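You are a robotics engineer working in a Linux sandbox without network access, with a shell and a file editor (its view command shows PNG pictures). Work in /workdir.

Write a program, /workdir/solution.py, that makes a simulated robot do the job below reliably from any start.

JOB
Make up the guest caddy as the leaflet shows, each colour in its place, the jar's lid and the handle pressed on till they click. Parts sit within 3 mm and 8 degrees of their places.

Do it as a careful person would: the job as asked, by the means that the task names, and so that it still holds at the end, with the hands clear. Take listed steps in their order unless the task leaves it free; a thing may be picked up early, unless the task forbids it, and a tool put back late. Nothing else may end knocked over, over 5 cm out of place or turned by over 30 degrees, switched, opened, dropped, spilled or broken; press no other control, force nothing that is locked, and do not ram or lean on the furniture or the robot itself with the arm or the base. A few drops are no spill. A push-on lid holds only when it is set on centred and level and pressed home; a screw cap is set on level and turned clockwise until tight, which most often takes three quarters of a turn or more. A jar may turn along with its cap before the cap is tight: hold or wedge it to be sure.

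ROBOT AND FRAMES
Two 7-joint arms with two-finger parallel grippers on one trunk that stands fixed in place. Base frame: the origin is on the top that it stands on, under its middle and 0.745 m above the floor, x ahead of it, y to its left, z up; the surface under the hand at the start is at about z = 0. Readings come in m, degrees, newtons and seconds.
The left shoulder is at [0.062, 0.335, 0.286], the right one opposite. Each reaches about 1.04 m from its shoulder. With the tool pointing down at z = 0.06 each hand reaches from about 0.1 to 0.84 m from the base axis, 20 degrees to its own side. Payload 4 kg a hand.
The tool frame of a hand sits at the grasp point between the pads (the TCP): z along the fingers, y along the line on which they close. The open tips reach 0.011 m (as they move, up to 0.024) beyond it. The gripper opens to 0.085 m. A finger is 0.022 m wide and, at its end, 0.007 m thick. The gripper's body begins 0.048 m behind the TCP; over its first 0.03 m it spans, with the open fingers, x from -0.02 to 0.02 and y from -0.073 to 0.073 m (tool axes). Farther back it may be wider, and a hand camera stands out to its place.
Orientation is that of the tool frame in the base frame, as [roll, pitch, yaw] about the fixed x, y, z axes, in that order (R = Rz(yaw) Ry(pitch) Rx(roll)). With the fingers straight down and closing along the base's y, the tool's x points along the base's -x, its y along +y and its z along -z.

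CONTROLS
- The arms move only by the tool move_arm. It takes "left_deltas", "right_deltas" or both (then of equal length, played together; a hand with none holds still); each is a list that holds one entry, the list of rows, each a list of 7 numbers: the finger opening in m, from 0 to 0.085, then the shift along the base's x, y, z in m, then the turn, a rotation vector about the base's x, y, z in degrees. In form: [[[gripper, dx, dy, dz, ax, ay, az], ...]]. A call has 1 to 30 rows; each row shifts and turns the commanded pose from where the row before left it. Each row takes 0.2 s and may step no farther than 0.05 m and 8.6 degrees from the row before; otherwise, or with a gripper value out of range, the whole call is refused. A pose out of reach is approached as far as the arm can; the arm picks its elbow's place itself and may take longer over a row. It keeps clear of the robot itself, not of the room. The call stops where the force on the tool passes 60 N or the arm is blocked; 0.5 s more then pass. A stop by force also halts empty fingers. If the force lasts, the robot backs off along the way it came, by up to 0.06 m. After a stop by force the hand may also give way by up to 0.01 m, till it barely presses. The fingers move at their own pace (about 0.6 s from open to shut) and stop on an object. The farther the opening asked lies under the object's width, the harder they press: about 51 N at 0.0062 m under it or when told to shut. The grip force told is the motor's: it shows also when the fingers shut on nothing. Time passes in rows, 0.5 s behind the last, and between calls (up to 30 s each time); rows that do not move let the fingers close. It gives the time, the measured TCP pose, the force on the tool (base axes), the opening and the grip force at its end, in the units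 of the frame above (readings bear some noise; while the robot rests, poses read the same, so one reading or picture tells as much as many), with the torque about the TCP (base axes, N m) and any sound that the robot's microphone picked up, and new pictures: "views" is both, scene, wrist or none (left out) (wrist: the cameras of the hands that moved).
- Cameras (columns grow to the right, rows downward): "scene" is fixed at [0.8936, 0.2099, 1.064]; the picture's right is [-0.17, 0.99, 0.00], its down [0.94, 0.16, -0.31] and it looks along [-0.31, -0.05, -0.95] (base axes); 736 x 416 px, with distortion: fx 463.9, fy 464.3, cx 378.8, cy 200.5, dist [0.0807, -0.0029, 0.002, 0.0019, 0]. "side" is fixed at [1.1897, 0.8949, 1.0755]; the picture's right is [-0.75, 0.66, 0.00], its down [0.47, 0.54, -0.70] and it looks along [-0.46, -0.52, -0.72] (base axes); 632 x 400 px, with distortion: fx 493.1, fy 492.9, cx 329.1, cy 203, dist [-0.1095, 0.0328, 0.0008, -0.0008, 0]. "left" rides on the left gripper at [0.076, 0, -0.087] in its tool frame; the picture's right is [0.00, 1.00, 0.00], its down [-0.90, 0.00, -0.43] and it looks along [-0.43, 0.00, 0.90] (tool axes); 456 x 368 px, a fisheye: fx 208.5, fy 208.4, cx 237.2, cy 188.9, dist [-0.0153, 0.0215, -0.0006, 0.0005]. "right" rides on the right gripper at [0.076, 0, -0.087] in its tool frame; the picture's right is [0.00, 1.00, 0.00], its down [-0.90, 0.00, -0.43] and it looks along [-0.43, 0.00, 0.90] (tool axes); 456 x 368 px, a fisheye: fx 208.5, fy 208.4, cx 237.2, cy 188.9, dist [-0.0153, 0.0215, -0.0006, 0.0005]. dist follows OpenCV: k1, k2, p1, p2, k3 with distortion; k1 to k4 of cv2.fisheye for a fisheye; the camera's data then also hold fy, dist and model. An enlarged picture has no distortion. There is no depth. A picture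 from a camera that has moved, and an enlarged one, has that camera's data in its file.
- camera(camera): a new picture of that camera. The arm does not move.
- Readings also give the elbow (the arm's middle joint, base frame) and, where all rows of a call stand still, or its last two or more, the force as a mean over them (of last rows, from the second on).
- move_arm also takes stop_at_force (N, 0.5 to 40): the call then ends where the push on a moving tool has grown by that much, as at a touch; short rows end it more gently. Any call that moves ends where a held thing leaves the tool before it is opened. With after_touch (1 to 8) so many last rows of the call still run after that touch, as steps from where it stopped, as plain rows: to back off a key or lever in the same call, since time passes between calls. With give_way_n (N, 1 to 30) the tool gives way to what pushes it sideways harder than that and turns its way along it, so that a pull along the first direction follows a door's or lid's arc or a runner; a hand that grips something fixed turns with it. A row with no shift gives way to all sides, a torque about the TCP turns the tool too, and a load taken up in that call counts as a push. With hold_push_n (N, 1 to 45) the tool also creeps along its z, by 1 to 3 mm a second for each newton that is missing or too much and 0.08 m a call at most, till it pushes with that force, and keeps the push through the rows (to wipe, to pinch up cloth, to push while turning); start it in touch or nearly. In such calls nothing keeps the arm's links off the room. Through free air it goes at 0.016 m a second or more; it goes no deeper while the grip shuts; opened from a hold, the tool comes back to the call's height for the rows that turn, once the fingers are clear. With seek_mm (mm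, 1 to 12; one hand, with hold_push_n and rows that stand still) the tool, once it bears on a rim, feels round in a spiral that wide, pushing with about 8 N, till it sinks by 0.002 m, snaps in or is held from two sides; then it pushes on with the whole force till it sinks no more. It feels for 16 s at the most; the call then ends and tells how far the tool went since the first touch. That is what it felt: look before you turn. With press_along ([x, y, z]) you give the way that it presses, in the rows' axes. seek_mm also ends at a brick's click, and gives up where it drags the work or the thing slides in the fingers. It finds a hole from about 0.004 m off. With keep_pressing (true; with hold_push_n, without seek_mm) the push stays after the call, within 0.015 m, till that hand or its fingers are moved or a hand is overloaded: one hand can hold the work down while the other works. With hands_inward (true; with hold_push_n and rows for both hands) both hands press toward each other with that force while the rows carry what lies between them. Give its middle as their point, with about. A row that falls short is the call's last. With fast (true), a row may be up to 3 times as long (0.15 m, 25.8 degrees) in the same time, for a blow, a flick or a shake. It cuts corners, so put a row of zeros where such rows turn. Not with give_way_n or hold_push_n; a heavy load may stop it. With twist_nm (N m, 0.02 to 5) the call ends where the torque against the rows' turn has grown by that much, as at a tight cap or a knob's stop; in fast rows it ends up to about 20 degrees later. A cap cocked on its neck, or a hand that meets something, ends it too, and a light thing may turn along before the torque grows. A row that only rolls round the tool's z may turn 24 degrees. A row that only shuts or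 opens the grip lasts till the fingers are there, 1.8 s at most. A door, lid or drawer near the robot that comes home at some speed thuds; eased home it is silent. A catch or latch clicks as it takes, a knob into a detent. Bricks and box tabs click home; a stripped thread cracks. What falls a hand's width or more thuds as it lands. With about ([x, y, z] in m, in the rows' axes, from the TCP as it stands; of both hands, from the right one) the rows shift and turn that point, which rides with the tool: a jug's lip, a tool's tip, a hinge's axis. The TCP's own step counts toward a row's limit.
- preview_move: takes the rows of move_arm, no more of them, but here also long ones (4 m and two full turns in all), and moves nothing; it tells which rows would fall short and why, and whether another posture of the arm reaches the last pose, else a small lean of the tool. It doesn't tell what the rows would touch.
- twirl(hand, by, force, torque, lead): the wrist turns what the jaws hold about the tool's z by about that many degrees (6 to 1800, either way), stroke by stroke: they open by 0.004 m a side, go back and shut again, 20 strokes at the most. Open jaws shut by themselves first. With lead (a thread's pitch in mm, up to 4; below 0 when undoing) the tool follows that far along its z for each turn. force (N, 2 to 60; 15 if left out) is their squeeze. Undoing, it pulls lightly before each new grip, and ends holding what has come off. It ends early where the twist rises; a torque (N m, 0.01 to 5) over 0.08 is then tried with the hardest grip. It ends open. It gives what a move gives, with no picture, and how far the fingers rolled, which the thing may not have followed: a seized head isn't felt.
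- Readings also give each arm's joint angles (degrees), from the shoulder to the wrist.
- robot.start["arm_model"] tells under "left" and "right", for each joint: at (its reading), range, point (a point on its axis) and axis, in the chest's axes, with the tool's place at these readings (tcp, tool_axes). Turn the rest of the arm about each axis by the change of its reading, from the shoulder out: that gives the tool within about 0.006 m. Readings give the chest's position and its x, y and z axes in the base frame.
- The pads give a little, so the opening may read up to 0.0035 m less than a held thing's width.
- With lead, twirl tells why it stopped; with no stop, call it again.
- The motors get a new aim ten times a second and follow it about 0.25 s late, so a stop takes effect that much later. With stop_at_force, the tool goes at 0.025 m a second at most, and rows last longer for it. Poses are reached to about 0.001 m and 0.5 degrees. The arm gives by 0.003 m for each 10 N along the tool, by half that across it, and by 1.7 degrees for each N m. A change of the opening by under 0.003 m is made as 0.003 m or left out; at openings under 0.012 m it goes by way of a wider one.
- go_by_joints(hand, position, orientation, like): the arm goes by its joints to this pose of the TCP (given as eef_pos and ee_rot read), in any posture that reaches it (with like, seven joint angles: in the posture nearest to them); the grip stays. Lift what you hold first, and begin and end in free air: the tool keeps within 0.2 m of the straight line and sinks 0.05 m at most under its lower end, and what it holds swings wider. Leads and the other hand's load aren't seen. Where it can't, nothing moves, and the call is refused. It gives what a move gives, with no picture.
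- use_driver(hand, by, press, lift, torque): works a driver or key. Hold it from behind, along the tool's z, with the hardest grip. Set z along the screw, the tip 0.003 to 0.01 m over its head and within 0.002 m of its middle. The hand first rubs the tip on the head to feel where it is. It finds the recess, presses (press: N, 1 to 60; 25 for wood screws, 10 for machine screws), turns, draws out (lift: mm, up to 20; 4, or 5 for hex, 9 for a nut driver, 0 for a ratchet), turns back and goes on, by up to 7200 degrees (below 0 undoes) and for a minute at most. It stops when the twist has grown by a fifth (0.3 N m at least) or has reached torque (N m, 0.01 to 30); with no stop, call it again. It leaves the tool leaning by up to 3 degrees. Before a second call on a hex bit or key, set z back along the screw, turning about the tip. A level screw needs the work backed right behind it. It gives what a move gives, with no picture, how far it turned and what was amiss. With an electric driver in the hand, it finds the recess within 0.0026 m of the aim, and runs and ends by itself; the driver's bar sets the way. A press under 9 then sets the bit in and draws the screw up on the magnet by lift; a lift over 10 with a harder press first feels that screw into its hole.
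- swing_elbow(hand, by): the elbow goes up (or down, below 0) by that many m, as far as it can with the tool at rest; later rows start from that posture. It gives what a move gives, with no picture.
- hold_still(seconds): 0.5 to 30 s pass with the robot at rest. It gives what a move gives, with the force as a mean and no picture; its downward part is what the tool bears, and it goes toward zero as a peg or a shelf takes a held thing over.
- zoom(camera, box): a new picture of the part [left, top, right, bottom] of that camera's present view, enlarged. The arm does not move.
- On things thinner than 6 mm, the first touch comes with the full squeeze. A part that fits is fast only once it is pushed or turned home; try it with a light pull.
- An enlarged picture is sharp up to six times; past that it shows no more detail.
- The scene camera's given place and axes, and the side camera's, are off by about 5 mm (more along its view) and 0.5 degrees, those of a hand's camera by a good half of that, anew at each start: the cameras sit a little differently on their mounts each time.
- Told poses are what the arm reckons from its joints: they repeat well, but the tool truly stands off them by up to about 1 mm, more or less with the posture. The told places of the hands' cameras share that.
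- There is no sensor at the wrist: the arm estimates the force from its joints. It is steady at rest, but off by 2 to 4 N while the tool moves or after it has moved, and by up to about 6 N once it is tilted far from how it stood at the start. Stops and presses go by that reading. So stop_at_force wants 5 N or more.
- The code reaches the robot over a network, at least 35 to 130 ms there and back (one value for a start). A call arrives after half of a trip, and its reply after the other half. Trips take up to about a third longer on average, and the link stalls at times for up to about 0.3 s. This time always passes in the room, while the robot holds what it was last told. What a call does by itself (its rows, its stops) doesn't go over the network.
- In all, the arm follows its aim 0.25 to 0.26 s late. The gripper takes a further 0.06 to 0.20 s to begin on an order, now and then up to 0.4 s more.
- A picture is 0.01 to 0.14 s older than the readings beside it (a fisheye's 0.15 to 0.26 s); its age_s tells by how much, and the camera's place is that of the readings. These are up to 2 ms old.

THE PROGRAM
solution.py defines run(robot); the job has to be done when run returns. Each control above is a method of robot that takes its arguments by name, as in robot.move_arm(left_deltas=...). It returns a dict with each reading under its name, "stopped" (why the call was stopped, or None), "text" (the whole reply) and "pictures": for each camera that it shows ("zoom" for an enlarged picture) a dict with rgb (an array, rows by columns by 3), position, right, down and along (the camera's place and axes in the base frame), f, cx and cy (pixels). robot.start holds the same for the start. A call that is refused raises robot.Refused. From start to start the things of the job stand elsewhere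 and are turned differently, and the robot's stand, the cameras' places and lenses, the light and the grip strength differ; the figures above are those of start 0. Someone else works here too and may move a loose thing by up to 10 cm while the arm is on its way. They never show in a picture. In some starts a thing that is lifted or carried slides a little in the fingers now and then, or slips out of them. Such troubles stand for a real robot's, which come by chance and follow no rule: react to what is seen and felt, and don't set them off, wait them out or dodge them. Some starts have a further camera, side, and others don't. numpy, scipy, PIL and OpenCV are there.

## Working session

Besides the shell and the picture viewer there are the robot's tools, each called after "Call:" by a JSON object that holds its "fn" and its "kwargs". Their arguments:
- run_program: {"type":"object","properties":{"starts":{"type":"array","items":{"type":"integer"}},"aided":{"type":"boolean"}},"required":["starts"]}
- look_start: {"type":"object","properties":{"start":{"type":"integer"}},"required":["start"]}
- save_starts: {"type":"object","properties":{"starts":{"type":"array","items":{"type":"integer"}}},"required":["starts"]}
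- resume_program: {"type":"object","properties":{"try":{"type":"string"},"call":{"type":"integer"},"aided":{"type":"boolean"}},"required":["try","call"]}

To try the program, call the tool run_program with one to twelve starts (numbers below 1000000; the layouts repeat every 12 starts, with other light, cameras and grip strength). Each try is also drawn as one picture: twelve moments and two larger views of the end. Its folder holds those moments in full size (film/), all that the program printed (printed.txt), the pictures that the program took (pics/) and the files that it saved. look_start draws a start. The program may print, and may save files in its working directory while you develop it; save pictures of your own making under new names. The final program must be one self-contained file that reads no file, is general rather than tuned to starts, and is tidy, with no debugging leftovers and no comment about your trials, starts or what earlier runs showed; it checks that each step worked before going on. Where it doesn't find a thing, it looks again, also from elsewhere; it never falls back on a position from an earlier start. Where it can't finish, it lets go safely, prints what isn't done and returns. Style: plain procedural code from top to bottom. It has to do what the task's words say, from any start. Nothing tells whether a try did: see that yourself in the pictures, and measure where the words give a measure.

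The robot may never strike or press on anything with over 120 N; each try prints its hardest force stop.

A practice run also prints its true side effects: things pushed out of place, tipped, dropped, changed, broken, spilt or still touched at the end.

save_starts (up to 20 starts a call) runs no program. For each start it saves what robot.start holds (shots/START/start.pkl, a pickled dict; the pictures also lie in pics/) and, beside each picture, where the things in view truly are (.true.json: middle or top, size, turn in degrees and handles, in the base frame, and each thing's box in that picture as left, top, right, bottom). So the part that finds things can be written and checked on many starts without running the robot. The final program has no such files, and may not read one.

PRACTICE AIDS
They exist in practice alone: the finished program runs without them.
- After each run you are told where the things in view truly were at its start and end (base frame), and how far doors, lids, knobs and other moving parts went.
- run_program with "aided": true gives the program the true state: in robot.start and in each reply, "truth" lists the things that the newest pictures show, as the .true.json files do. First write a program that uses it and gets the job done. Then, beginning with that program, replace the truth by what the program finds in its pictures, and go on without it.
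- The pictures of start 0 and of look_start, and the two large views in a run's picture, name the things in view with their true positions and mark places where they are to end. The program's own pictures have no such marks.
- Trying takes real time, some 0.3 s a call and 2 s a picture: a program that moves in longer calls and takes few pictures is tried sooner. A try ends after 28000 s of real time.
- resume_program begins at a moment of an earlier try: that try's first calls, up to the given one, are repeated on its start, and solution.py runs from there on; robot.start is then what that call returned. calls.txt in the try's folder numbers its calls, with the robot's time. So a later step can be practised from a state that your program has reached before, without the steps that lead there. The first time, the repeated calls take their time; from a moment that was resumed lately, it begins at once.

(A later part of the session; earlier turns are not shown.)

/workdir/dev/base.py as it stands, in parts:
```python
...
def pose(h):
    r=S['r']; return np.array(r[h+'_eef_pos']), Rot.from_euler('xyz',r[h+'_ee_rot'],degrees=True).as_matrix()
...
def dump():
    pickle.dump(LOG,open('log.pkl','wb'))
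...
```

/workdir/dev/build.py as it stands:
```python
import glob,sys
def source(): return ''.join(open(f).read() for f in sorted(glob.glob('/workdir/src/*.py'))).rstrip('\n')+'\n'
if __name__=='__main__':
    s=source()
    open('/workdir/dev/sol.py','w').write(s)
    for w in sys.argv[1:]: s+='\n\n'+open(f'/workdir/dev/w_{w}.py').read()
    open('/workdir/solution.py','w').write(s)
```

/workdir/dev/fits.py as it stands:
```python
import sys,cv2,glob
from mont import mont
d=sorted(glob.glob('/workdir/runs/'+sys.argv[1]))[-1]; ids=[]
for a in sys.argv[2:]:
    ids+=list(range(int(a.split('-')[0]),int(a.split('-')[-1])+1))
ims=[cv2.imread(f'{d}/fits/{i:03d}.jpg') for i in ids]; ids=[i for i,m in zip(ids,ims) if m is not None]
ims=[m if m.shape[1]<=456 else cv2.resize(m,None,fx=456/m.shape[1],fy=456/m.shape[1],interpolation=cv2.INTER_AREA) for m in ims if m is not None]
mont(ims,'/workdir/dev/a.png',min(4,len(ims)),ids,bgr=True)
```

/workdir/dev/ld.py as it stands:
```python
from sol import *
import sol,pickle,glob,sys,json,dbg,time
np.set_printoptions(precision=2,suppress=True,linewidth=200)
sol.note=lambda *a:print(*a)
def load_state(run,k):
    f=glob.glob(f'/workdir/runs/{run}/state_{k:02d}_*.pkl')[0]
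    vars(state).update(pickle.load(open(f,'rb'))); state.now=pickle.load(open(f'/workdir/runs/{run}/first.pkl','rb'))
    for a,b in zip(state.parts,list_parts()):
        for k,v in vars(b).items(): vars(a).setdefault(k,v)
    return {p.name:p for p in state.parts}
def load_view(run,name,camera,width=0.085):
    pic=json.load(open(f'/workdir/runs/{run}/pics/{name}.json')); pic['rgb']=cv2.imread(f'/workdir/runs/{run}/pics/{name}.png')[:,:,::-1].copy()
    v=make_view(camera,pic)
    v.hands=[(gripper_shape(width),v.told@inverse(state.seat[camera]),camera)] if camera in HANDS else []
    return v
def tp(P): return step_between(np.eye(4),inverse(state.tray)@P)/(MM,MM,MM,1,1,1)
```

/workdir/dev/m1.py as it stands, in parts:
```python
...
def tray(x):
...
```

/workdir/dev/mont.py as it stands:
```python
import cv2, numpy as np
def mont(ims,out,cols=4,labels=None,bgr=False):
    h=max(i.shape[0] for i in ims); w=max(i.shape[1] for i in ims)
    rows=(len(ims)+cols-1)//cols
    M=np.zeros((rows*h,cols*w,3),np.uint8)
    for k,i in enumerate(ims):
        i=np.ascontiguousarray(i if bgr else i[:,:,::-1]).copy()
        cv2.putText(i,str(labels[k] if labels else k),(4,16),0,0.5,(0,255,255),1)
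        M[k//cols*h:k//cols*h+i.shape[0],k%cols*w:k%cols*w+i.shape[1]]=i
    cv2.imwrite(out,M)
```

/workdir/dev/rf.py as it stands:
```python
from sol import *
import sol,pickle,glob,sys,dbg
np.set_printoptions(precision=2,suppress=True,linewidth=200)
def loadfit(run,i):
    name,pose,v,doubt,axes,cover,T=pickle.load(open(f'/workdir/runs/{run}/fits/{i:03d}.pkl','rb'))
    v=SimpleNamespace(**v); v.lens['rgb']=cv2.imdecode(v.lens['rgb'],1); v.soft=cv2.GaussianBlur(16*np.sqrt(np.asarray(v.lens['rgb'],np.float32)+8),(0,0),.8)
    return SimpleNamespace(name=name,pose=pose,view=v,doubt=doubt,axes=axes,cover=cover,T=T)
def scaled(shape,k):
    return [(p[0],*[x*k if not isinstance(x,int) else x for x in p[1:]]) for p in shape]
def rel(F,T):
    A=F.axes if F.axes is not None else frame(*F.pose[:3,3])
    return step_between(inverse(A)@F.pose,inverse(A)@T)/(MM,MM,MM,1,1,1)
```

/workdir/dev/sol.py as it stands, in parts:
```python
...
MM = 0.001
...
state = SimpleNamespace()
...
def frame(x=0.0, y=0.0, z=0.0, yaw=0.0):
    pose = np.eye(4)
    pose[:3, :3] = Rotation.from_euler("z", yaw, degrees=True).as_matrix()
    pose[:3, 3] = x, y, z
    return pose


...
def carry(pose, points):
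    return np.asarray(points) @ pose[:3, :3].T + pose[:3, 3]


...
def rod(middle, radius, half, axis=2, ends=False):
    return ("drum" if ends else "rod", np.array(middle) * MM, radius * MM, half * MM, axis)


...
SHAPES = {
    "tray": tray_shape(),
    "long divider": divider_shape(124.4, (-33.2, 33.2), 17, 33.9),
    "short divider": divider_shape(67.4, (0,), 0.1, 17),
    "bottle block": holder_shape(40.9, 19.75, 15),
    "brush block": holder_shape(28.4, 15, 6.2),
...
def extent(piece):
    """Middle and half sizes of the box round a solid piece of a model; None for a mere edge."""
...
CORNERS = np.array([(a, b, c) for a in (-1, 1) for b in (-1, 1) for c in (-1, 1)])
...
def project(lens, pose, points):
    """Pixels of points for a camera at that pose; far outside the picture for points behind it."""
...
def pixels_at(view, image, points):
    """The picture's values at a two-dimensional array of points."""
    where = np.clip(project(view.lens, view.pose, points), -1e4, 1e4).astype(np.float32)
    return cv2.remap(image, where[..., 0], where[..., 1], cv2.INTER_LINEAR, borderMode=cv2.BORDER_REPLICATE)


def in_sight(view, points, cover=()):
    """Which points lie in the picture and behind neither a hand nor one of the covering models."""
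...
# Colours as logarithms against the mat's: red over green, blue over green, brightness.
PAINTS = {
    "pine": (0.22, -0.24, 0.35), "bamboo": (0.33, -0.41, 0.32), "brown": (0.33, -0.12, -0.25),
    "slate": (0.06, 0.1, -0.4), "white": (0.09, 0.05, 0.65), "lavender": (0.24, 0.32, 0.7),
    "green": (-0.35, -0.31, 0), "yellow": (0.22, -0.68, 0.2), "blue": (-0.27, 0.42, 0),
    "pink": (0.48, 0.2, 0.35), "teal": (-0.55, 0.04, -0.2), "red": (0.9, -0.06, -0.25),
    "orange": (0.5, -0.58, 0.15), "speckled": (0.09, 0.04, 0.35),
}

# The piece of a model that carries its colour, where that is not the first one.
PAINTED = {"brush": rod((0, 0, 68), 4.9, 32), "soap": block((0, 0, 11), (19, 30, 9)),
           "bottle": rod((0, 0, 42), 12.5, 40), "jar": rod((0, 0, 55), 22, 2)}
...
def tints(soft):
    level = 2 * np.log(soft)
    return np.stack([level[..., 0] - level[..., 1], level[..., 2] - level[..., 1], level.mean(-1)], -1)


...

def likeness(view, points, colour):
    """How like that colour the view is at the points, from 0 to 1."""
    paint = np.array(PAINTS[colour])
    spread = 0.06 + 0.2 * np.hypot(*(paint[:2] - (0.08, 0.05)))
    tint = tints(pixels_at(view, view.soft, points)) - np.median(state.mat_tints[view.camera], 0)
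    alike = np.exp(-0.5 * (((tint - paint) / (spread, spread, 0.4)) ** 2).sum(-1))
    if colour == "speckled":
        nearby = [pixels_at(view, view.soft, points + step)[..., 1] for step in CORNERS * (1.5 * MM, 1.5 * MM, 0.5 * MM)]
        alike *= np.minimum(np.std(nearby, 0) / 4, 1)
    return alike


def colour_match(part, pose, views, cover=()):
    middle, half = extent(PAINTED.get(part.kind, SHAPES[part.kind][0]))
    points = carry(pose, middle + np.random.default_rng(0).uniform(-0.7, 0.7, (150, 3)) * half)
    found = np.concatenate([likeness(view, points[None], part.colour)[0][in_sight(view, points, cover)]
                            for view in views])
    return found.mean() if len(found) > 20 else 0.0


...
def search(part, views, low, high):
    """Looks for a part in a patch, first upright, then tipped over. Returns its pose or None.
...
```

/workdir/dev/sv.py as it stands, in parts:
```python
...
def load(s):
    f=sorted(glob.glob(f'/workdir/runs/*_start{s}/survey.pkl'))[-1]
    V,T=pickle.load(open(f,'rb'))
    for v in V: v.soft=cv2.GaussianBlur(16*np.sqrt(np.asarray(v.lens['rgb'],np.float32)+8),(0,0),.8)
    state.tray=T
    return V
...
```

View /workdir/dev/a.png

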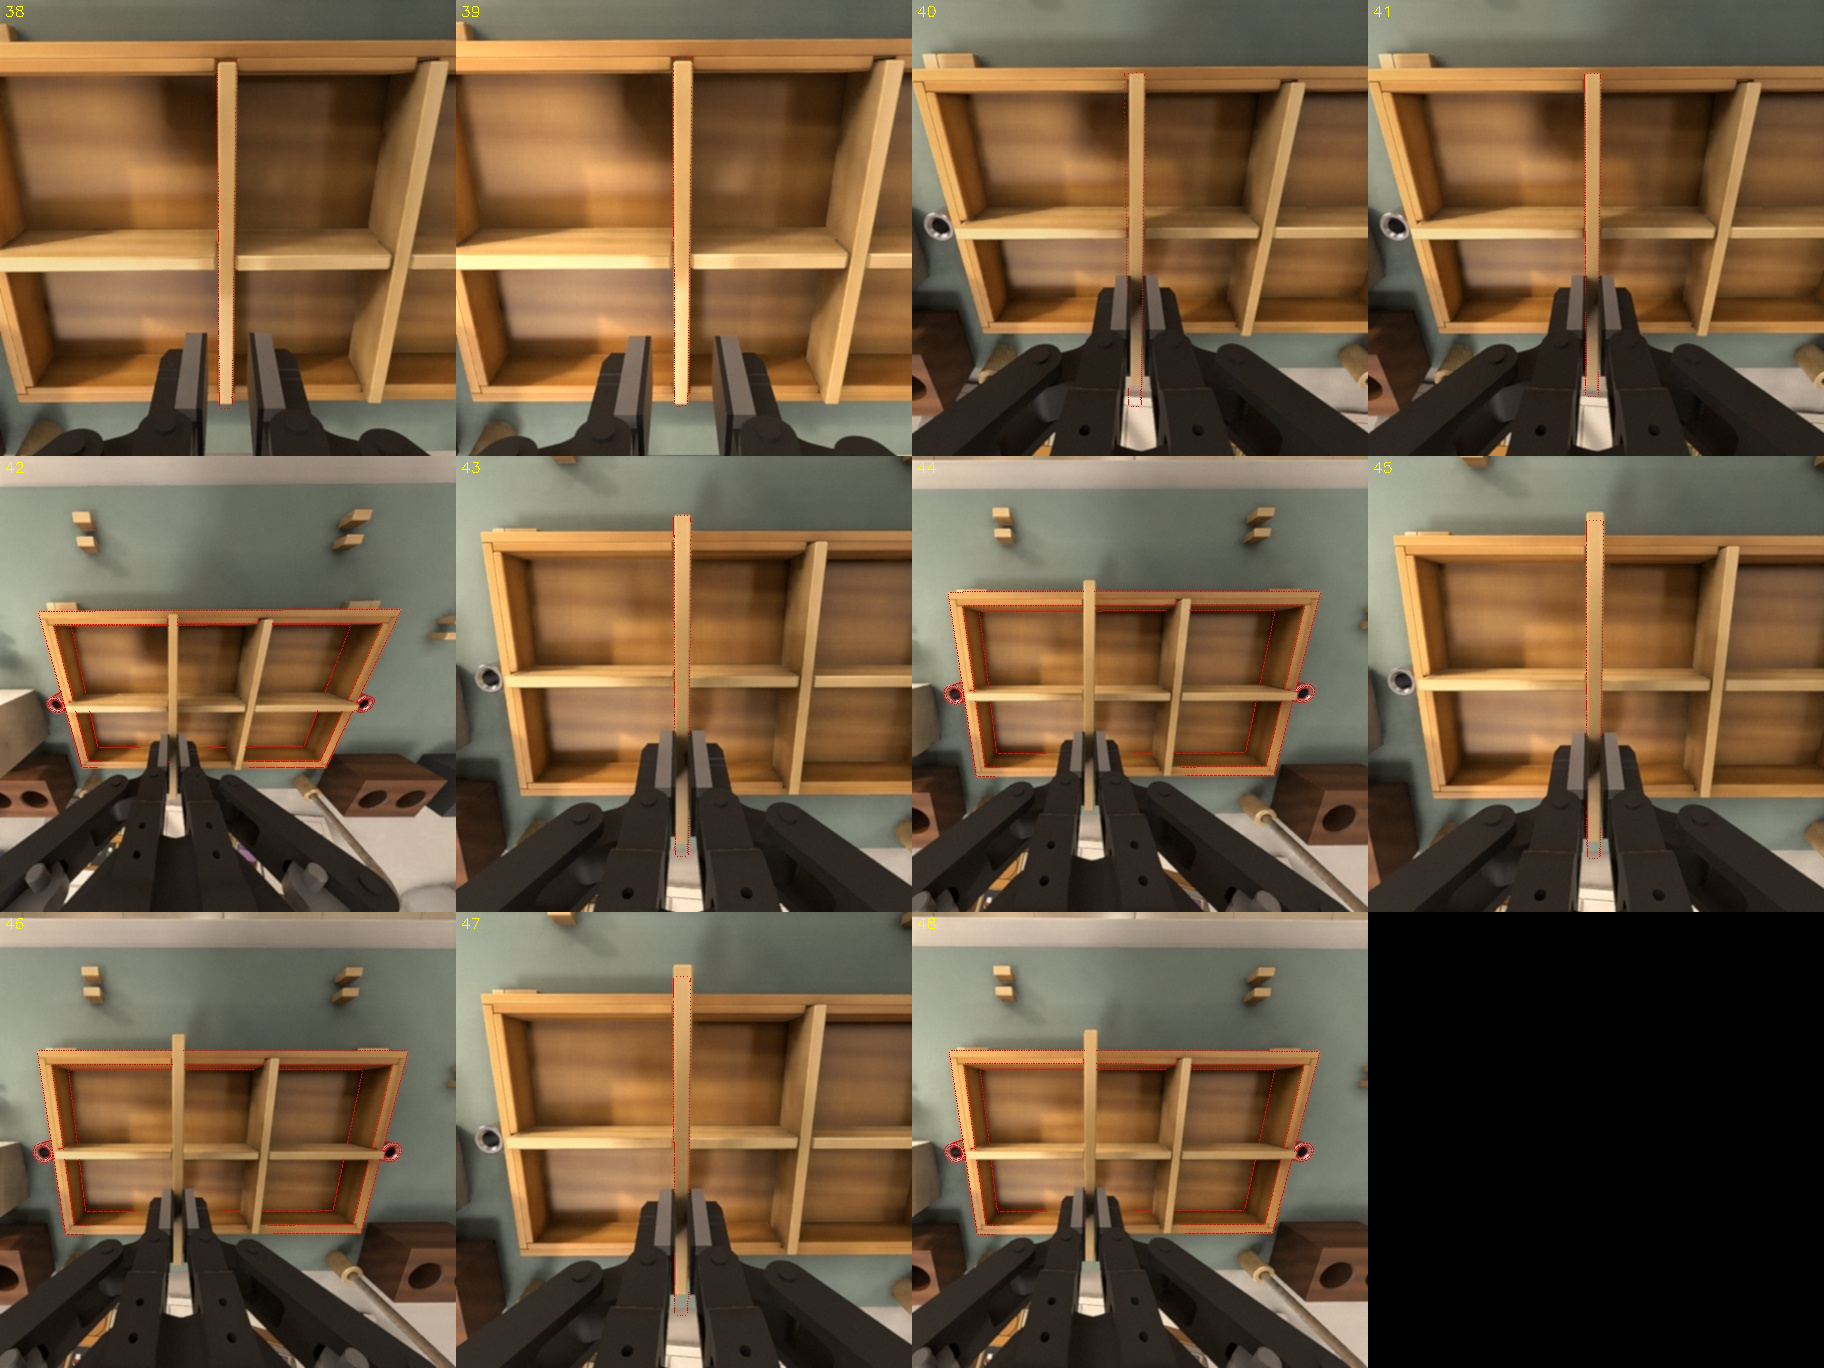

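```bash
cd /workdir; for d in runs/015_start* runs/019_start*; do echo -n "$(basename $d): "; grep -B1 -E "put .*divider" $d/log.txt | awk '/touch/{t="T"$6; sub(/.*row /,"",t)} /put /{for(i=1;i<=NF;i++) if($i=="short" && $(i+1)~/^-?[0-9]/) printf "%s%.1f(%s) ", (t?"T":""), $(i+1), $NF; t=""}' | tr -d ']'; echo; done; echo; grep -H "measure_in_hand" runs/015_start*/log.txt runs/019_start*/log.txt | python3 -c "
import sys,re,numpy as np
for l in sys.stdin:
    v=np.array([float(x) for x in l[l.rfind('[')+1:l.rfind(']')].split()]); s=float(l[:l.rfind('[')].split()[-1])
    if s<.72 or abs(v[[0,2]]).max()>1.8 or abs(v[3:]).max()>1.8: print(re.sub(r' +',' ',l.strip().replace('runs/','').replace('/log.txt','').replace('measure_in_hand','')))
"
```

```text
015_start1: -0.3(2.9) -0.1(3.3) -0.0(5.3) 
015_start2: -0.3(-0.9) T14.2(-0.4) -0.1(3.7) T14.6(1.5) 0.2(7.9) 
015_start4: -0.6(5.4) 0.2(5.6) 
015_start5: 0.2(3.2) -0.1(4.5) 11.2(1.0) 11.0(-0.2) 10.8(1.1) 10.9(1.2) 
015_start6: -0.2(3.1) 0.1(4.8) T0.5(3.7) 
015_start9: -0.4(4.2) 0.1(7.4) 0.2(3.9) 
019_start12: -0.0(2.7) -0.2(4.5) T2.7(2.5) T9.2(0.6) T25.2(0.6) T18.6(2.2) T18.8(3.3) 
019_start13: 0.1(5.2) T-0.2(2.8) -0.5(4.2) 
019_start14: T11.1(0.7) T12.1(2.2) 1.2(6.2) 0.5(6.5) -0.2(6.4) 
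019_start15: -0.3(2.1) 
019_start16: 0.2(5.4) 0.2(3.3) -0.4(4.0) 
019_start17: T2.8(1.5) T14.3(1.8) T14.6(3.3) T14.0(1.1) T13.7(1.4) 
019_start18: -0.6(1.2) 0.3(1.8) T1.1(2.5) 
019_start19: -0.1(2.1) -0.1(4.8) 0.3(5.0) 
019_start20: 0.3(5.4) -0.1(3.7) 
019_start21: -0.6(0.1) 0.5(4.5) -0.3(5.0) 
019_start22: -0.3(3.2) T0.7(0.6) T0.2(1.1) 
019_start23: -0.6(1.5) T4.8(0.6) 1.1(4.1) 0.1(4.5) 

015_start2:[150] fit 44 bottle block 0.67 [ 0.54 -1.49 -0.4 0.05 -0.52 0.15]
019_start12:[166] fit 40 short divider 0.63 [-0.59 -0.37 0.1 0.04 -0.58 -0.18]
019_start12:[166] fit 41 short divider 0.94 [ 3.01 0.26 10.46 0.27 -10.48 -0.05]
019_start13:[513] fit 97 soap 0.95 [-0.02 -0.26 2.34 0.08 1.2 0.13]
019_start14:[329] fit 71 bottle 0.59 [ 0.04 0.03 -1.06 0.53 1.44 -0. ]
019_start14:[329] fit 72 bottle 0.86 [ 0.33 -0.33 14.07 0.25 1.06 -0. ]
019_start14:[482] fit 99 soap 1.0 [ 0.36 0.41 2.14 -0.14 0.21 -0.09]
019_start16:[300] fit 65 bottle 0.86 [ 0.16 0.86 2.55 0.14 -0.16 0. ]
019_start16:[405] fit 80 bottle 0.53 [-1.51 0.86 -1.52 0.76 -0.44 0. ]
019_start16:[405] fit 81 bottle 0.59 [ 4. 0.65 0.61 -0.58 19.87 0.21]
019_start16:[415] fit 83 bottle 0.4 [ 0.65 0.67 -1.24 -0.32 0.11 0. ]
019_start16:[415] fit 84 bottle 0.47 [10.31 -0.03 -9.97 -0.86 10.68 0.16]
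019_start16:[425] fit 86 bottle 0.45 [ 0.56 0.65 -1.32 -0.35 0.11 0. ]
019_start16:[425] fit 87 bottle 0.53 [ 11.71 -0.45 -11.72 -0.35 -1.66 -0.01]
019_start16:[435] fit 89 bottle 0.43 [ 0.45 0.69 -1.21 -0.44 0.2 0. ]
019_start16:[435] fit 90 bottle 0.47 [ 10.44 -0.38 -11.06 -0.23 1.14 0. ]
019_start16:[445] fit 92 bottle 0.4 [ 0.15 0.66 -0.9 -0.3 0.4 0. ]
019_start16:[445] fit 93 bottle 0.5 [ 6.63 0.73 11.4 -0.85 24.28 0.4 ]
019_start19:[272] fit 62 brush block 0.71 [-0.05 0.7 -0.03 -0.02 -0.55 0.09]
019_start22:[239] fit 66 brush block 0.83 [ 0.11 -0.25 3.8 -0.02 -0.89 -0.04]
019_start22:[486] fit 106 soap 0.92 [ 0.16 -0.28 2.28 0.09 0.8 0.09]
019_start22:[598] fit 124 handle 0.7 [ 0.54 -0.12 0.84 0.04 0.31 -0.28]
019_start23:[310] fit 64 bottle 0.6 [ 0.66 -0.01 -0.29 0.1 0.57 -0. ]
019_start23:[310] fit 65 bottle 0.89 [-0.3 0.02 17.01 0.15 0.43 -0. ]
```

```bash
cd /workdir; awk '/STEP left short/,0' runs/019_start15/log.txt | cut -c1-130 | sed 's/  */ /g' | head -14; echo; grep -H -B3 "LOST" runs/019_start*/log.txt | grep -E "LOST|left the" | cut -c1-170 | sed 's/  */ /g'; cd dev; python3 fits.py 019_start15 31-34
```

```text
[103] STEP left short divider t 198.1 real 401
[103] plan left short divider True left 0.006 0.019 13.8998
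[106] fit 31 take short divider 1.0 [-0.81 0.49 0.52 -0.06 -0.68 -0.04]
[112] ! move_arm ['stopped in row 7 (left hand): touch']
[117] fit 32 look_from_above short divider 1.0 [-0.8 0.42 0.06 0. 0. 0.05]
[118] fit 33 look_from_above short divider 1.0 [ 0.4 0. 0.08 -0.04 -0.58 0.01]
[118] search left short divider 1.1328 1.0 1.0 [ 60.25 -254.85 0.04 -0.04 -0.58 0.06]
[118] find_again left short divider [ 60.25 -254.85 0.04 -0.04 -0.58 0.06]
[118] plan left short divider True left 0.006 0.019 13.3331
[121] fit 34 take short divider 0.99 [-0.01 -0.9 0.35 -0.09 -0.46 -0.15]
[125] ! move_arm ['stopped in row 7 (left hand): touch']
[130] fit 35 look_from_above short divider 1.0 [-0.56 0.23 0.07 0. 0. 0.07]
[131] fit 36 look_from_above short divider 1.0 [ 0.29 0.02 0.08 -0.05 -0.51 -0. ]
[131] search left short divider 1.0948 1.0 1.0 [ 60.57 -254.89 0.05 -0.05 -0.51 0.07]

runs/019_start16/log.txt-[284] ! move_arm ['stopped in row 6 (left hand): the held thing left the tool']
runs/019_start16/log.txt:[284] LOST green bottle [ -39.55 -201.41 37.93 -0.06 0.11 -0.36]
runs/019_start18/log.txt-[322] ! move_arm ['stopped in row 6 (left hand): the held thing left the tool']
runs/019_start18/log.txt:[322] LOST green bottle [ -62.82 -365.59 34.8 -0.13 0.1 -0.1 ]
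runs/019_start20/log.txt-[136] ! move_arm ['stopped in row 7 (left hand): the held thing left the tool']
runs/019_start20/log.txt:[137] LOST right short divider [ 45.76 191.63 83.75 0.11 -0.09 24.38]
runs/019_start22/log.txt-[217] ! move_arm ['stopped in row 6 (left hand): the held thing left the tool']
runs/019_start22/log.txt:[217] LOST toothbrush block [-109.11 -305.05 40.48 0.02 0.09 -0.28]
```

```bash
cd /workdir; awk '/STEP yellow/,0' runs/019_start19/log.txt | cut -c1-130 | sed 's/  */ /g' | head -8;  awk '/STEP pink/,0' runs/019_start16/log.txt | cut -c1-130 | sed 's/  */ /g' | grep -v look_from| head -16; grep -E "teal" runs/019_start18/log.txt | cut -c1-130 | sed 's/  */ /g' | head -12; cd dev; python3 - <<'E'
import cv2
from mont import mont
L=[('019_start19',i) for i in (76,78,87)]+[('019_start16',i) for i in (79,80,81,83,89)]
mont([cv2.resize(cv2.imread(f'../runs/{r}/fits/{i:03d}.jpg'),(400,400),interpolation=cv2.INTER_AREA) for r,i in L],'a.png',4,[r[4:]+' '+str(i) for r,i in L],bgr=True)
E
```

```text
[338] STEP yellow bottle t 577.9 real 809
[338] plan yellow bottle True left 0.027 0.04 15.2657
[345] fit 75 take bottle 0.89 [ 0.03 -1.65 0.27 -0.19 0.04 0. ]
[345] fit 76 take bottle 0.89 [ 0.04 -1.67 0.36 -0.25 0.06 0. ]
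[348] fit 77 look_from_above bottle 0.74 [ 0.67 0.63 0.09 -0. 0. -0. ]
[349] fit 78 look_from_above bottle 0.81 [-0.47 -0.31 0.74 -0.14 -0.01 0. ]
[349] search yellow bottle 0.361 0.6724 0.7723 [ 10.31 369.57 0.53 -0.14 -0.01 0. ]
[349] fit 79 look_from_above bottle 0.36 [ 0.2 0.3 0.02 -0. 0. -0. ]
[389] STEP pink bottle t 664.8 real 918
[389] plan pink bottle True left 0.027 0.04 15.0624
[393] fit 79 take bottle 0.91 [0.35 2.94 0.08 0.5 0.1 0. ]
[400] grip 26.7 17.5
[405] fit 80 measure_in_hand bottle 0.53 [-1.51 0.86 -1.52 0.76 -0.44 0. ]
[405] fit 81 measure_in_hand bottle 0.59 [ 4. 0.65 0.61 -0.58 19.87 0.21]
[406] fit 82 measure_host bottle block 0.33 [ 1.19 0.63 0.76 -0.01 0. -0.24]
[412] ! move_arm ['stopped in row 21 (left hand): touch']
[412] put pink bottle short 10.8516 off [ 0.26 0.35 10.85 -0.29 0.04 0.21] [0.0, 0.7, 0.2]
[415] fit 83 measure_in_hand bottle 0.4 [ 0.65 0.67 -1.24 -0.32 0.11 0. ]
[415] fit 84 measure_in_hand bottle 0.47 [10.31 -0.03 -9.97 -0.86 10.68 0.16]
[416] fit 85 measure_host bottle block 0.56 [-2.42 -2.46 -0.21 -0. 0.02 -0.05]
[422] ! move_arm ['stopped in row 22 (left hand): touch']
[422] put pink bottle short 10.7516 off [ 0.06 0.65 10.75 0.25 -0.1 -0.09] [0.7, 1.5, 0.8]
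[425] fit 86 measure_in_hand bottle 0.45 [ 0.56 0.65 -1.32 -0.35 0.11 0. ]
[425] fit 87 measure_in_hand bottle 0.53 [ 11.71 -0.45 -11.72 -0.35 -1.66 -0.01]
[67] search teal toothbrush 0.1671 0.4551 0.5429 [-121.44 346.66 0.07 0.04 0.6 -2.13]
[67] found teal toothbrush False
[78] search teal toothbrush 0.1687 0.4636 0.5318 [-121.46 346.64 0.08 0.03 0.61 -1.88]
[95] find_again teal toothbrush False
[448] STEP teal toothbrush t 797.7 real 1080
[471] find_again teal toothbrush False
```

View /workdir/dev/a.png

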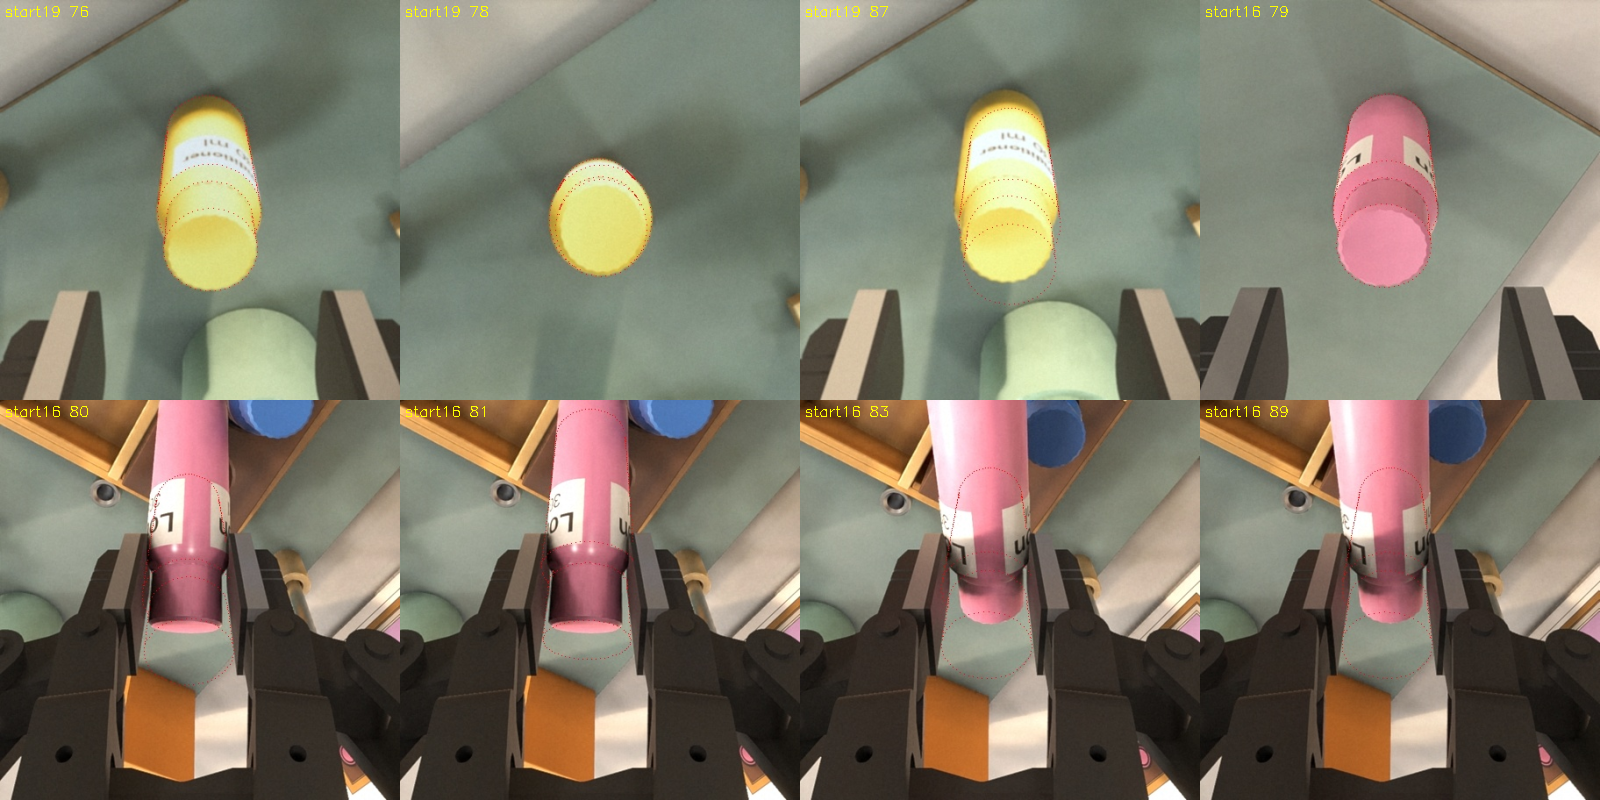

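```bash
cd /workdir
cd dev; cat > colstat.py <<'E'
from ld import *
from rf import loadfit
import re,os
rows=[]
def sample(p,pose,v,src):
    middle, half = extent(PAINTED.get(p.kind, SHAPES[p.kind][0]))
    pts = carry(pose, middle + np.random.default_rng(0).uniform(-0.7, 0.7, (150, 3)) * half)
    k=in_sight(v,pts)
    if k.sum()<60: return
    rgb=(pixels_at(v,v.soft,pts[None])[0][k]/16)**2-8
    rows.append((src,v.camera,p.kind,p.colour,rgb,np.median(state.mat_tints[v.camera],0),colour_match(p,pose,[v])))
for d in sorted(glob.glob('../runs/01[59]_start*')):
    run=os.path.basename(d); P=load_state(run,0)
    tiles=[f for f in sorted(glob.glob(d+'/pics/*zoom.json')) if json.load(open(f))['position'][2]>.8][2:5]
    V=[load_view(run,os.path.basename(f)[:-5],'scene') for f in tiles]
    for p in P.values():
        if p.pose is None:
            if p.colour!='teal': continue
            p.pose=state.tray@frame(-.121,.346)
        for v in V: sample(p,p.pose,v,run)
    name=None
    for l in open(d+'/log.txt'):
        m=re.search(r'\] plan (.*) (True|False)',l)
        if m: name=m[1]
        m=re.search(r'fit (\d+) (take|let_go) .* (\d\.\d+) \[',l)
        if m and float(m[3])>.78:
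            F=loadfit(run,int(m[1])); sample(P[name],F.T,F.view,run)
pickle.dump(rows,open('colrows.pkl','wb'))
E
python3 colstat.py; python3 - <<'E'
import pickle,numpy as np,cv2
from sol import *
np.set_printoptions(precision=2,suppress=True,linewidth=200)
R=pickle.load(open('colrows.pkl','rb'))
im=np.full((900,1300,3),255,np.uint8)
cols={c:i for i,c in enumerate(PAINTS)}
for c in PAINTS:
    T=[];M=[]
    for src,cam,k,col,rgb,mat,cm in R:
        if col!=c: continue
        t=tints(16*np.sqrt(rgb+8))-mat; t=np.median(t,0); T.append(t); M.append(cm)
        p=(int(600+t[0]*480),int(380-t[1]*480)); bgr=tuple(int(x) for x in np.median(rgb,0)[::-1])
        cv2.circle(im,p,4,bgr,-1); cv2.circle(im,p,4,(0,0,0),1) if cam=='scene' else None
    T=np.array(T); print(c,len(T),np.percentile(T,3,0),np.median(T,0),np.percentile(T,97,0),np.percentile(M,[0,5,50]))
    cv2.putText(im,c,(int(600+PAINTS[c][0]*480),int(380-PAINTS[c][1]*480)),0,.5,(0,0,0))
cv2.drawMarker(im,(600,380),(0,0,0)); cv2.imwrite('a.png',im)
E
```

```text
pine 239 [ 0.12 -0.32  0.02] [ 0.22 -0.26  0.46] [ 0.26 -0.17  0.7 ] [0.14 0.48 0.79]
bamboo 129 [ 0.25 -0.5   0.08] [ 0.34 -0.42  0.3 ] [ 0.37 -0.26  0.55] [0.33 0.56 0.86]
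brown 134 [ 0.27 -0.19 -0.66] [ 0.35 -0.13 -0.22] [ 0.39 -0.05  0.09] [0.27 0.31 0.48]
slate 72 [ 0.02  0.08 -0.53] [ 0.06  0.1  -0.16] [ 0.08  0.12 -0.07] [0.57 0.6  0.74]
white 137 [0.05 0.04 0.47] [0.09 0.06 0.75] [0.1  0.09 0.94] [0.35 0.61 0.87]
lavender 67 [0.17 0.14 0.45] [0.25 0.33 0.73] [0.26 0.36 0.8 ] [0.2  0.57 0.95]
green 69 [-0.48 -0.42 -0.22] [-0.39 -0.35  0.04] [-0.29 -0.28  0.26] [0.25 0.34 0.5 ]
yellow 83 [ 0.03 -0.9  -0.03] [ 0.23 -0.71  0.33] [ 0.26 -0.14  0.77] [0.08 0.09 0.4 ]
blue 61 [-0.38  0.42 -0.21] [-0.3   0.48  0.11] [-0.22  0.51  0.34] [0.3  0.4  0.49]
pink 61 [0.39 0.19 0.12] [0.51 0.22 0.49] [0.58 0.25 0.61] [0.35 0.46 0.58]
teal 51 [-0.79 -0.04 -0.34] [-0.54  0.04 -0.05] [-0.27  0.07  0.18] [0.09 0.23 0.55]
red 52 [ 0.75 -0.12 -0.46] [ 0.94 -0.07 -0.13] [ 1.13 -0.04  0.08] [0.33 0.4  0.67]
orange 56 [ 0.29 -0.61  0.01] [ 0.47 -0.55  0.34] [ 0.52 -0.35  0.63] [0.24 0.34 0.74]
speckled 51 [0.07 0.02 0.16] [0.1  0.04 0.3 ] [0.11 0.07 0.49] [0.49 0.55 0.78]
```

View /workdir/dev/a.png

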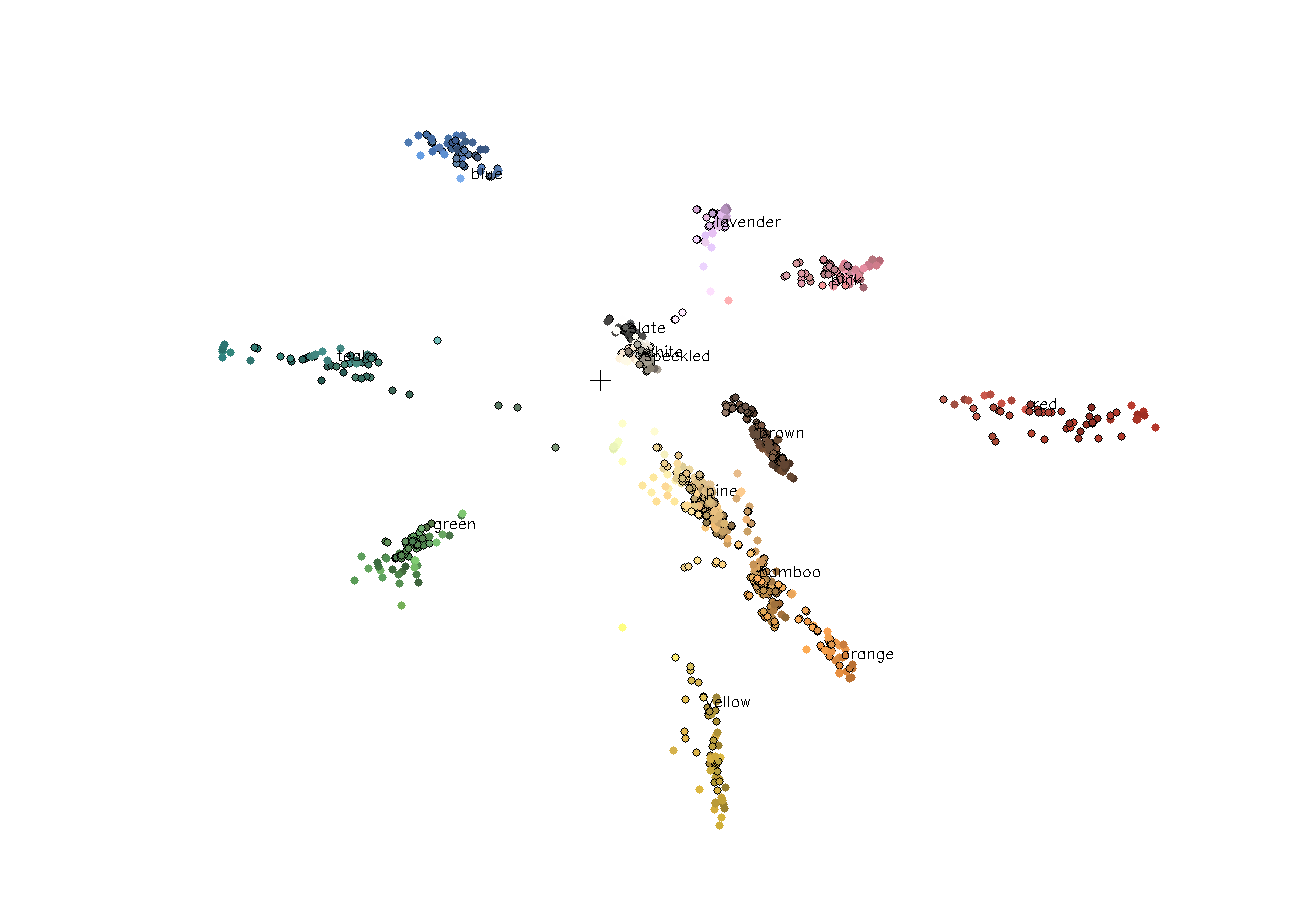

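```bash
cd /workdir/dev; python3 - <<'E'
import pickle,numpy as np,cv2
from sol import *
np.set_printoptions(precision=2,suppress=True,linewidth=200)
R=pickle.load(open('colrows.pkl','rb'))
seen=set()
for src,cam,k,col,rgb,mat,cm in R:
    if cm<.24 and (src,cam,col) not in seen:
        seen.add((src,cam,col)); print(src,cam,col,round(cm,2),np.percentile(rgb,[25,50,90],0).round().ravel(),mat)
E
```

```text
015_start2 scene lavender 0.2 [255. 237. 255. 255. 238. 255. 255. 239. 255.] [-0.09 -0.06 10.65]
015_start6 scene teal 0.2 [111. 181. 173. 116. 193. 188. 226. 237. 234.] [-0.1  -0.1  10.35]
015_start6 left yellow 0.2 [135. 112.  39. 149. 126.  49. 179. 148. 107.] [-0.09 -0.1  10.46]
019_start18 scene teal 0.09 [ 93. 123.  99. 101. 127. 106. 115. 144. 122.] [-0.07 -0.13 10.16]
019_start18 left pine 0.14 [255. 255. 201. 255. 255. 204. 255. 255. 235.] [-0.05 -0.13 10.54]
019_start19 left yellow 0.1 [219. 220. 147. 220. 230. 175. 222. 233. 232.] [-0.07 -0.12 10.24]
```

```bash
cd /workdir/dev; python3 - <<'E'
from ld import *
from mont import mont
import os
run='019_start18'; P=load_state(run,0); T=state.tray@frame(-.121,.346)
ims=[];lab=[]
for f in sorted(glob.glob(f'../runs/{run}/pics/*zoom.json'))[:45]:
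    n=os.path.basename(f)[:-5]; J=json.load(open(f)); cam='scene' if J['position'][2]>.8 else 'left'
    v=load_view(run,n,cam); v.hands=[]
    u=project(v.lens,v.pose,carry(T,(0,0,.07)))
    if in_sight(v,carry(T,[(0,0,.07)]))[0]:
        r=int(.07*J['f']/np.linalg.norm(v.pose[:3,3]-T[:3,3])*1.2); im=cv2.copyMakeBorder(v.lens['rgb'],r,r,r,r,0); x,y=u.astype(int)
        ims.append(cv2.resize(im[y:y+2*r,x:x+2*r],(260,260))); lab.append(n[:3]+cam)
mont(ims,'a.png',5,lab)
E
```

```text
(no output)
```

View /workdir/dev/a.png

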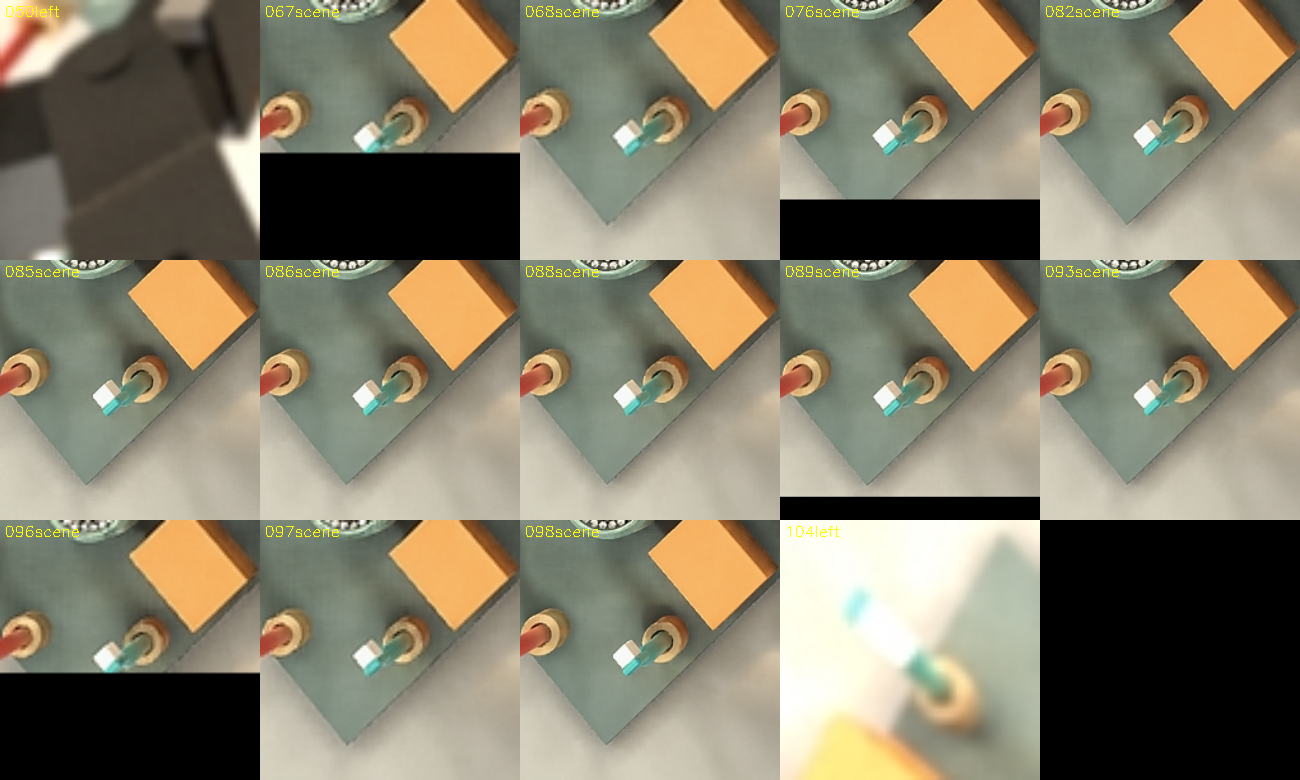

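```bash
cd /workdir/dev; python3 - <<'E'
s=open('/workdir/src/25_find.py').read()
def cut(s,a,b,new):
    i=s.index(a); j=s.index(b,i+1) if b else len(s); return s[:i]+new+s[j:]
s=cut(s,'PAINTS = {','# The piece of a model','''PAINTS = {
    "pine": (0.22, -0.25, 0.42), "bamboo": (0.33, -0.41, 0.3), "brown": (0.34, -0.12, -0.25),
    "slate": (0.06, 0.1, -0.3), "white": (0.09, 0.05, 0.7), "lavender": (0.24, 0.32, 0.7),
    "green": (-0.38, -0.34, 0.03), "yellow": (0.22, -0.7, 0.3), "blue": (-0.29, 0.46, 0.08),
    "pink": (0.5, 0.21, 0.42), "teal": (-0.52, 0.03, -0.05), "red": (0.92, -0.07, -0.15),
    "orange": (0.48, -0.56, 0.3), "speckled": (0.09, 0.04, 0.33),
}
GREY = np.array([0.08, 0.05])

''')
s=cut(s,'def likeness(','def colour_match(','''def paint_match(soft, mat, colour):
    """How like that colour the picture's values are, from 0 to 1. Paint may look paler, most of all where it glares."""
    paint, tint = np.array(PAINTS[colour]), tints(soft) - mat
    hue, chroma = paint[:2] - GREY, tint[..., :2] - GREY
    vivid = np.hypot(*hue)
    if vivid < 0.1:
        return np.exp(-0.5 * (((tint - paint) / (0.065, 0.065, 0.4)) ** 2).sum(-1))
    glare = np.clip((soft.max(-1) - 215) / 20, 0, 1)
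    share, across = chroma @ hue / vivid ** 2, chroma @ (-hue[1], hue[0]) / vivid
    pale = (share - 1) / (0.25 + 0.05 / vivid + 0.3 * glare * (share < 1))
    miss = pale ** 2 + (across / (0.05 + 0.08 * vivid + 0.06 * glare)) ** 2 + ((tint[..., 2] - paint[2]) / (0.4 + 0.2 * vivid)) ** 2
    return np.exp(-0.5 * miss) * np.clip(share / 0.15 - 0.8, 0, 1)


def likeness(view, points, colour):
    """How like that colour the view is at the points."""
    alike = paint_match(pixels_at(view, view.soft, points), np.median(state.mat_tints[view.camera], 0), colour)
    if colour == "speckled":
        nearby = [pixels_at(view, view.soft, points + step)[..., 1] for step in CORNERS * (1.5 * MM, 1.5 * MM, 0.5 * MM)]
        alike *= np.minimum(np.std(nearby, 0) / 4, 1)
    return alike


''')
s=s.replace('"brush": rod((0, 0, 68), 4.9, 32)','"brush": rod((0, 0, 84), 4.2, 58)')
open('/workdir/src/25_find.py','w').write(s)
E
python3 build.py; cat > colconf.py <<'E'
import pickle,numpy as np,cv2
from sol import *
np.set_printoptions(precision=2,suppress=True,linewidth=200)
R=pickle.load(open('colrows.pkl','rb'))
print('true      min 5% 50% | others with 95% > .15')
for c in PAINTS:
    M={o:[paint_match(16*np.sqrt(rgb+8),mat,o).mean() for src,cam,k,col,rgb,mat,cm in R if col==c] for o in PAINTS}
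    print(c,np.percentile(M[c],[0,5,50]),{o:round(float(np.percentile(m,95)),2) for o,m in M.items() if o!=c and np.percentile(m,95)>.15})
mat=np.array([-.08,-.1,10.3]); g=np.exp(10.3/2)
print('mat',{o:round(float(paint_match(g*np.exp(np.array([[-.02,.02,-.03]])),mat,o)[0]),2) for o in PAINTS})
E
python3 colconf.py
```

```text
true      min 5% 50% | others with 95% > .15
pine [0.34 0.62 0.86] {'bamboo': 0.82, 'yellow': 0.53, 'orange': 0.63}
bamboo [0.46 0.76 0.89] {'pine': 0.72, 'brown': 0.16, 'yellow': 0.57, 'orange': 0.86}
brown [0.31 0.33 0.49] {}
slate [0.51 0.65 0.8 ] {'speckled': 0.37}
white [0.31 0.66 0.88] {'speckled': 0.82}
lavender [0.55 0.76 0.97] {'pink': 0.39}
green [0.33 0.42 0.59] {'white': 0.2, 'speckled': 0.2}
yellow [0.26 0.27 0.51] {'pine': 0.23, 'bamboo': 0.23, 'orange': 0.2}
blue [0.46 0.47 0.58] {'white': 0.23, 'speckled': 0.24}
pink [0.39 0.52 0.68] {'white': 0.21, 'lavender': 0.19, 'red': 0.19, 'speckled': 0.18}
teal [0.15 0.25 0.62] {'white': 0.23, 'speckled': 0.18}
red [0.38 0.48 0.74] {'white': 0.23, 'speckled': 0.2}
orange [0.59 0.66 0.84] {'pine': 0.44, 'bamboo': 0.8, 'yellow': 0.42}
speckled [0.49 0.56 0.79] {'slate': 0.28, 'white': 0.8}
mat {'pine': 0.0, 'bamboo': 0.0, 'brown': 0.0, 'slate': 0.16, 'white': 0.06, 'lavender': 0.0, 'green': 0.01, 'yellow': 0.0, 'blue': 0.0, 'pink': 0.0, 'teal': 0.0, 'red': 0.0, 'orange': 0.0, 'speckled': 0.22}
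```

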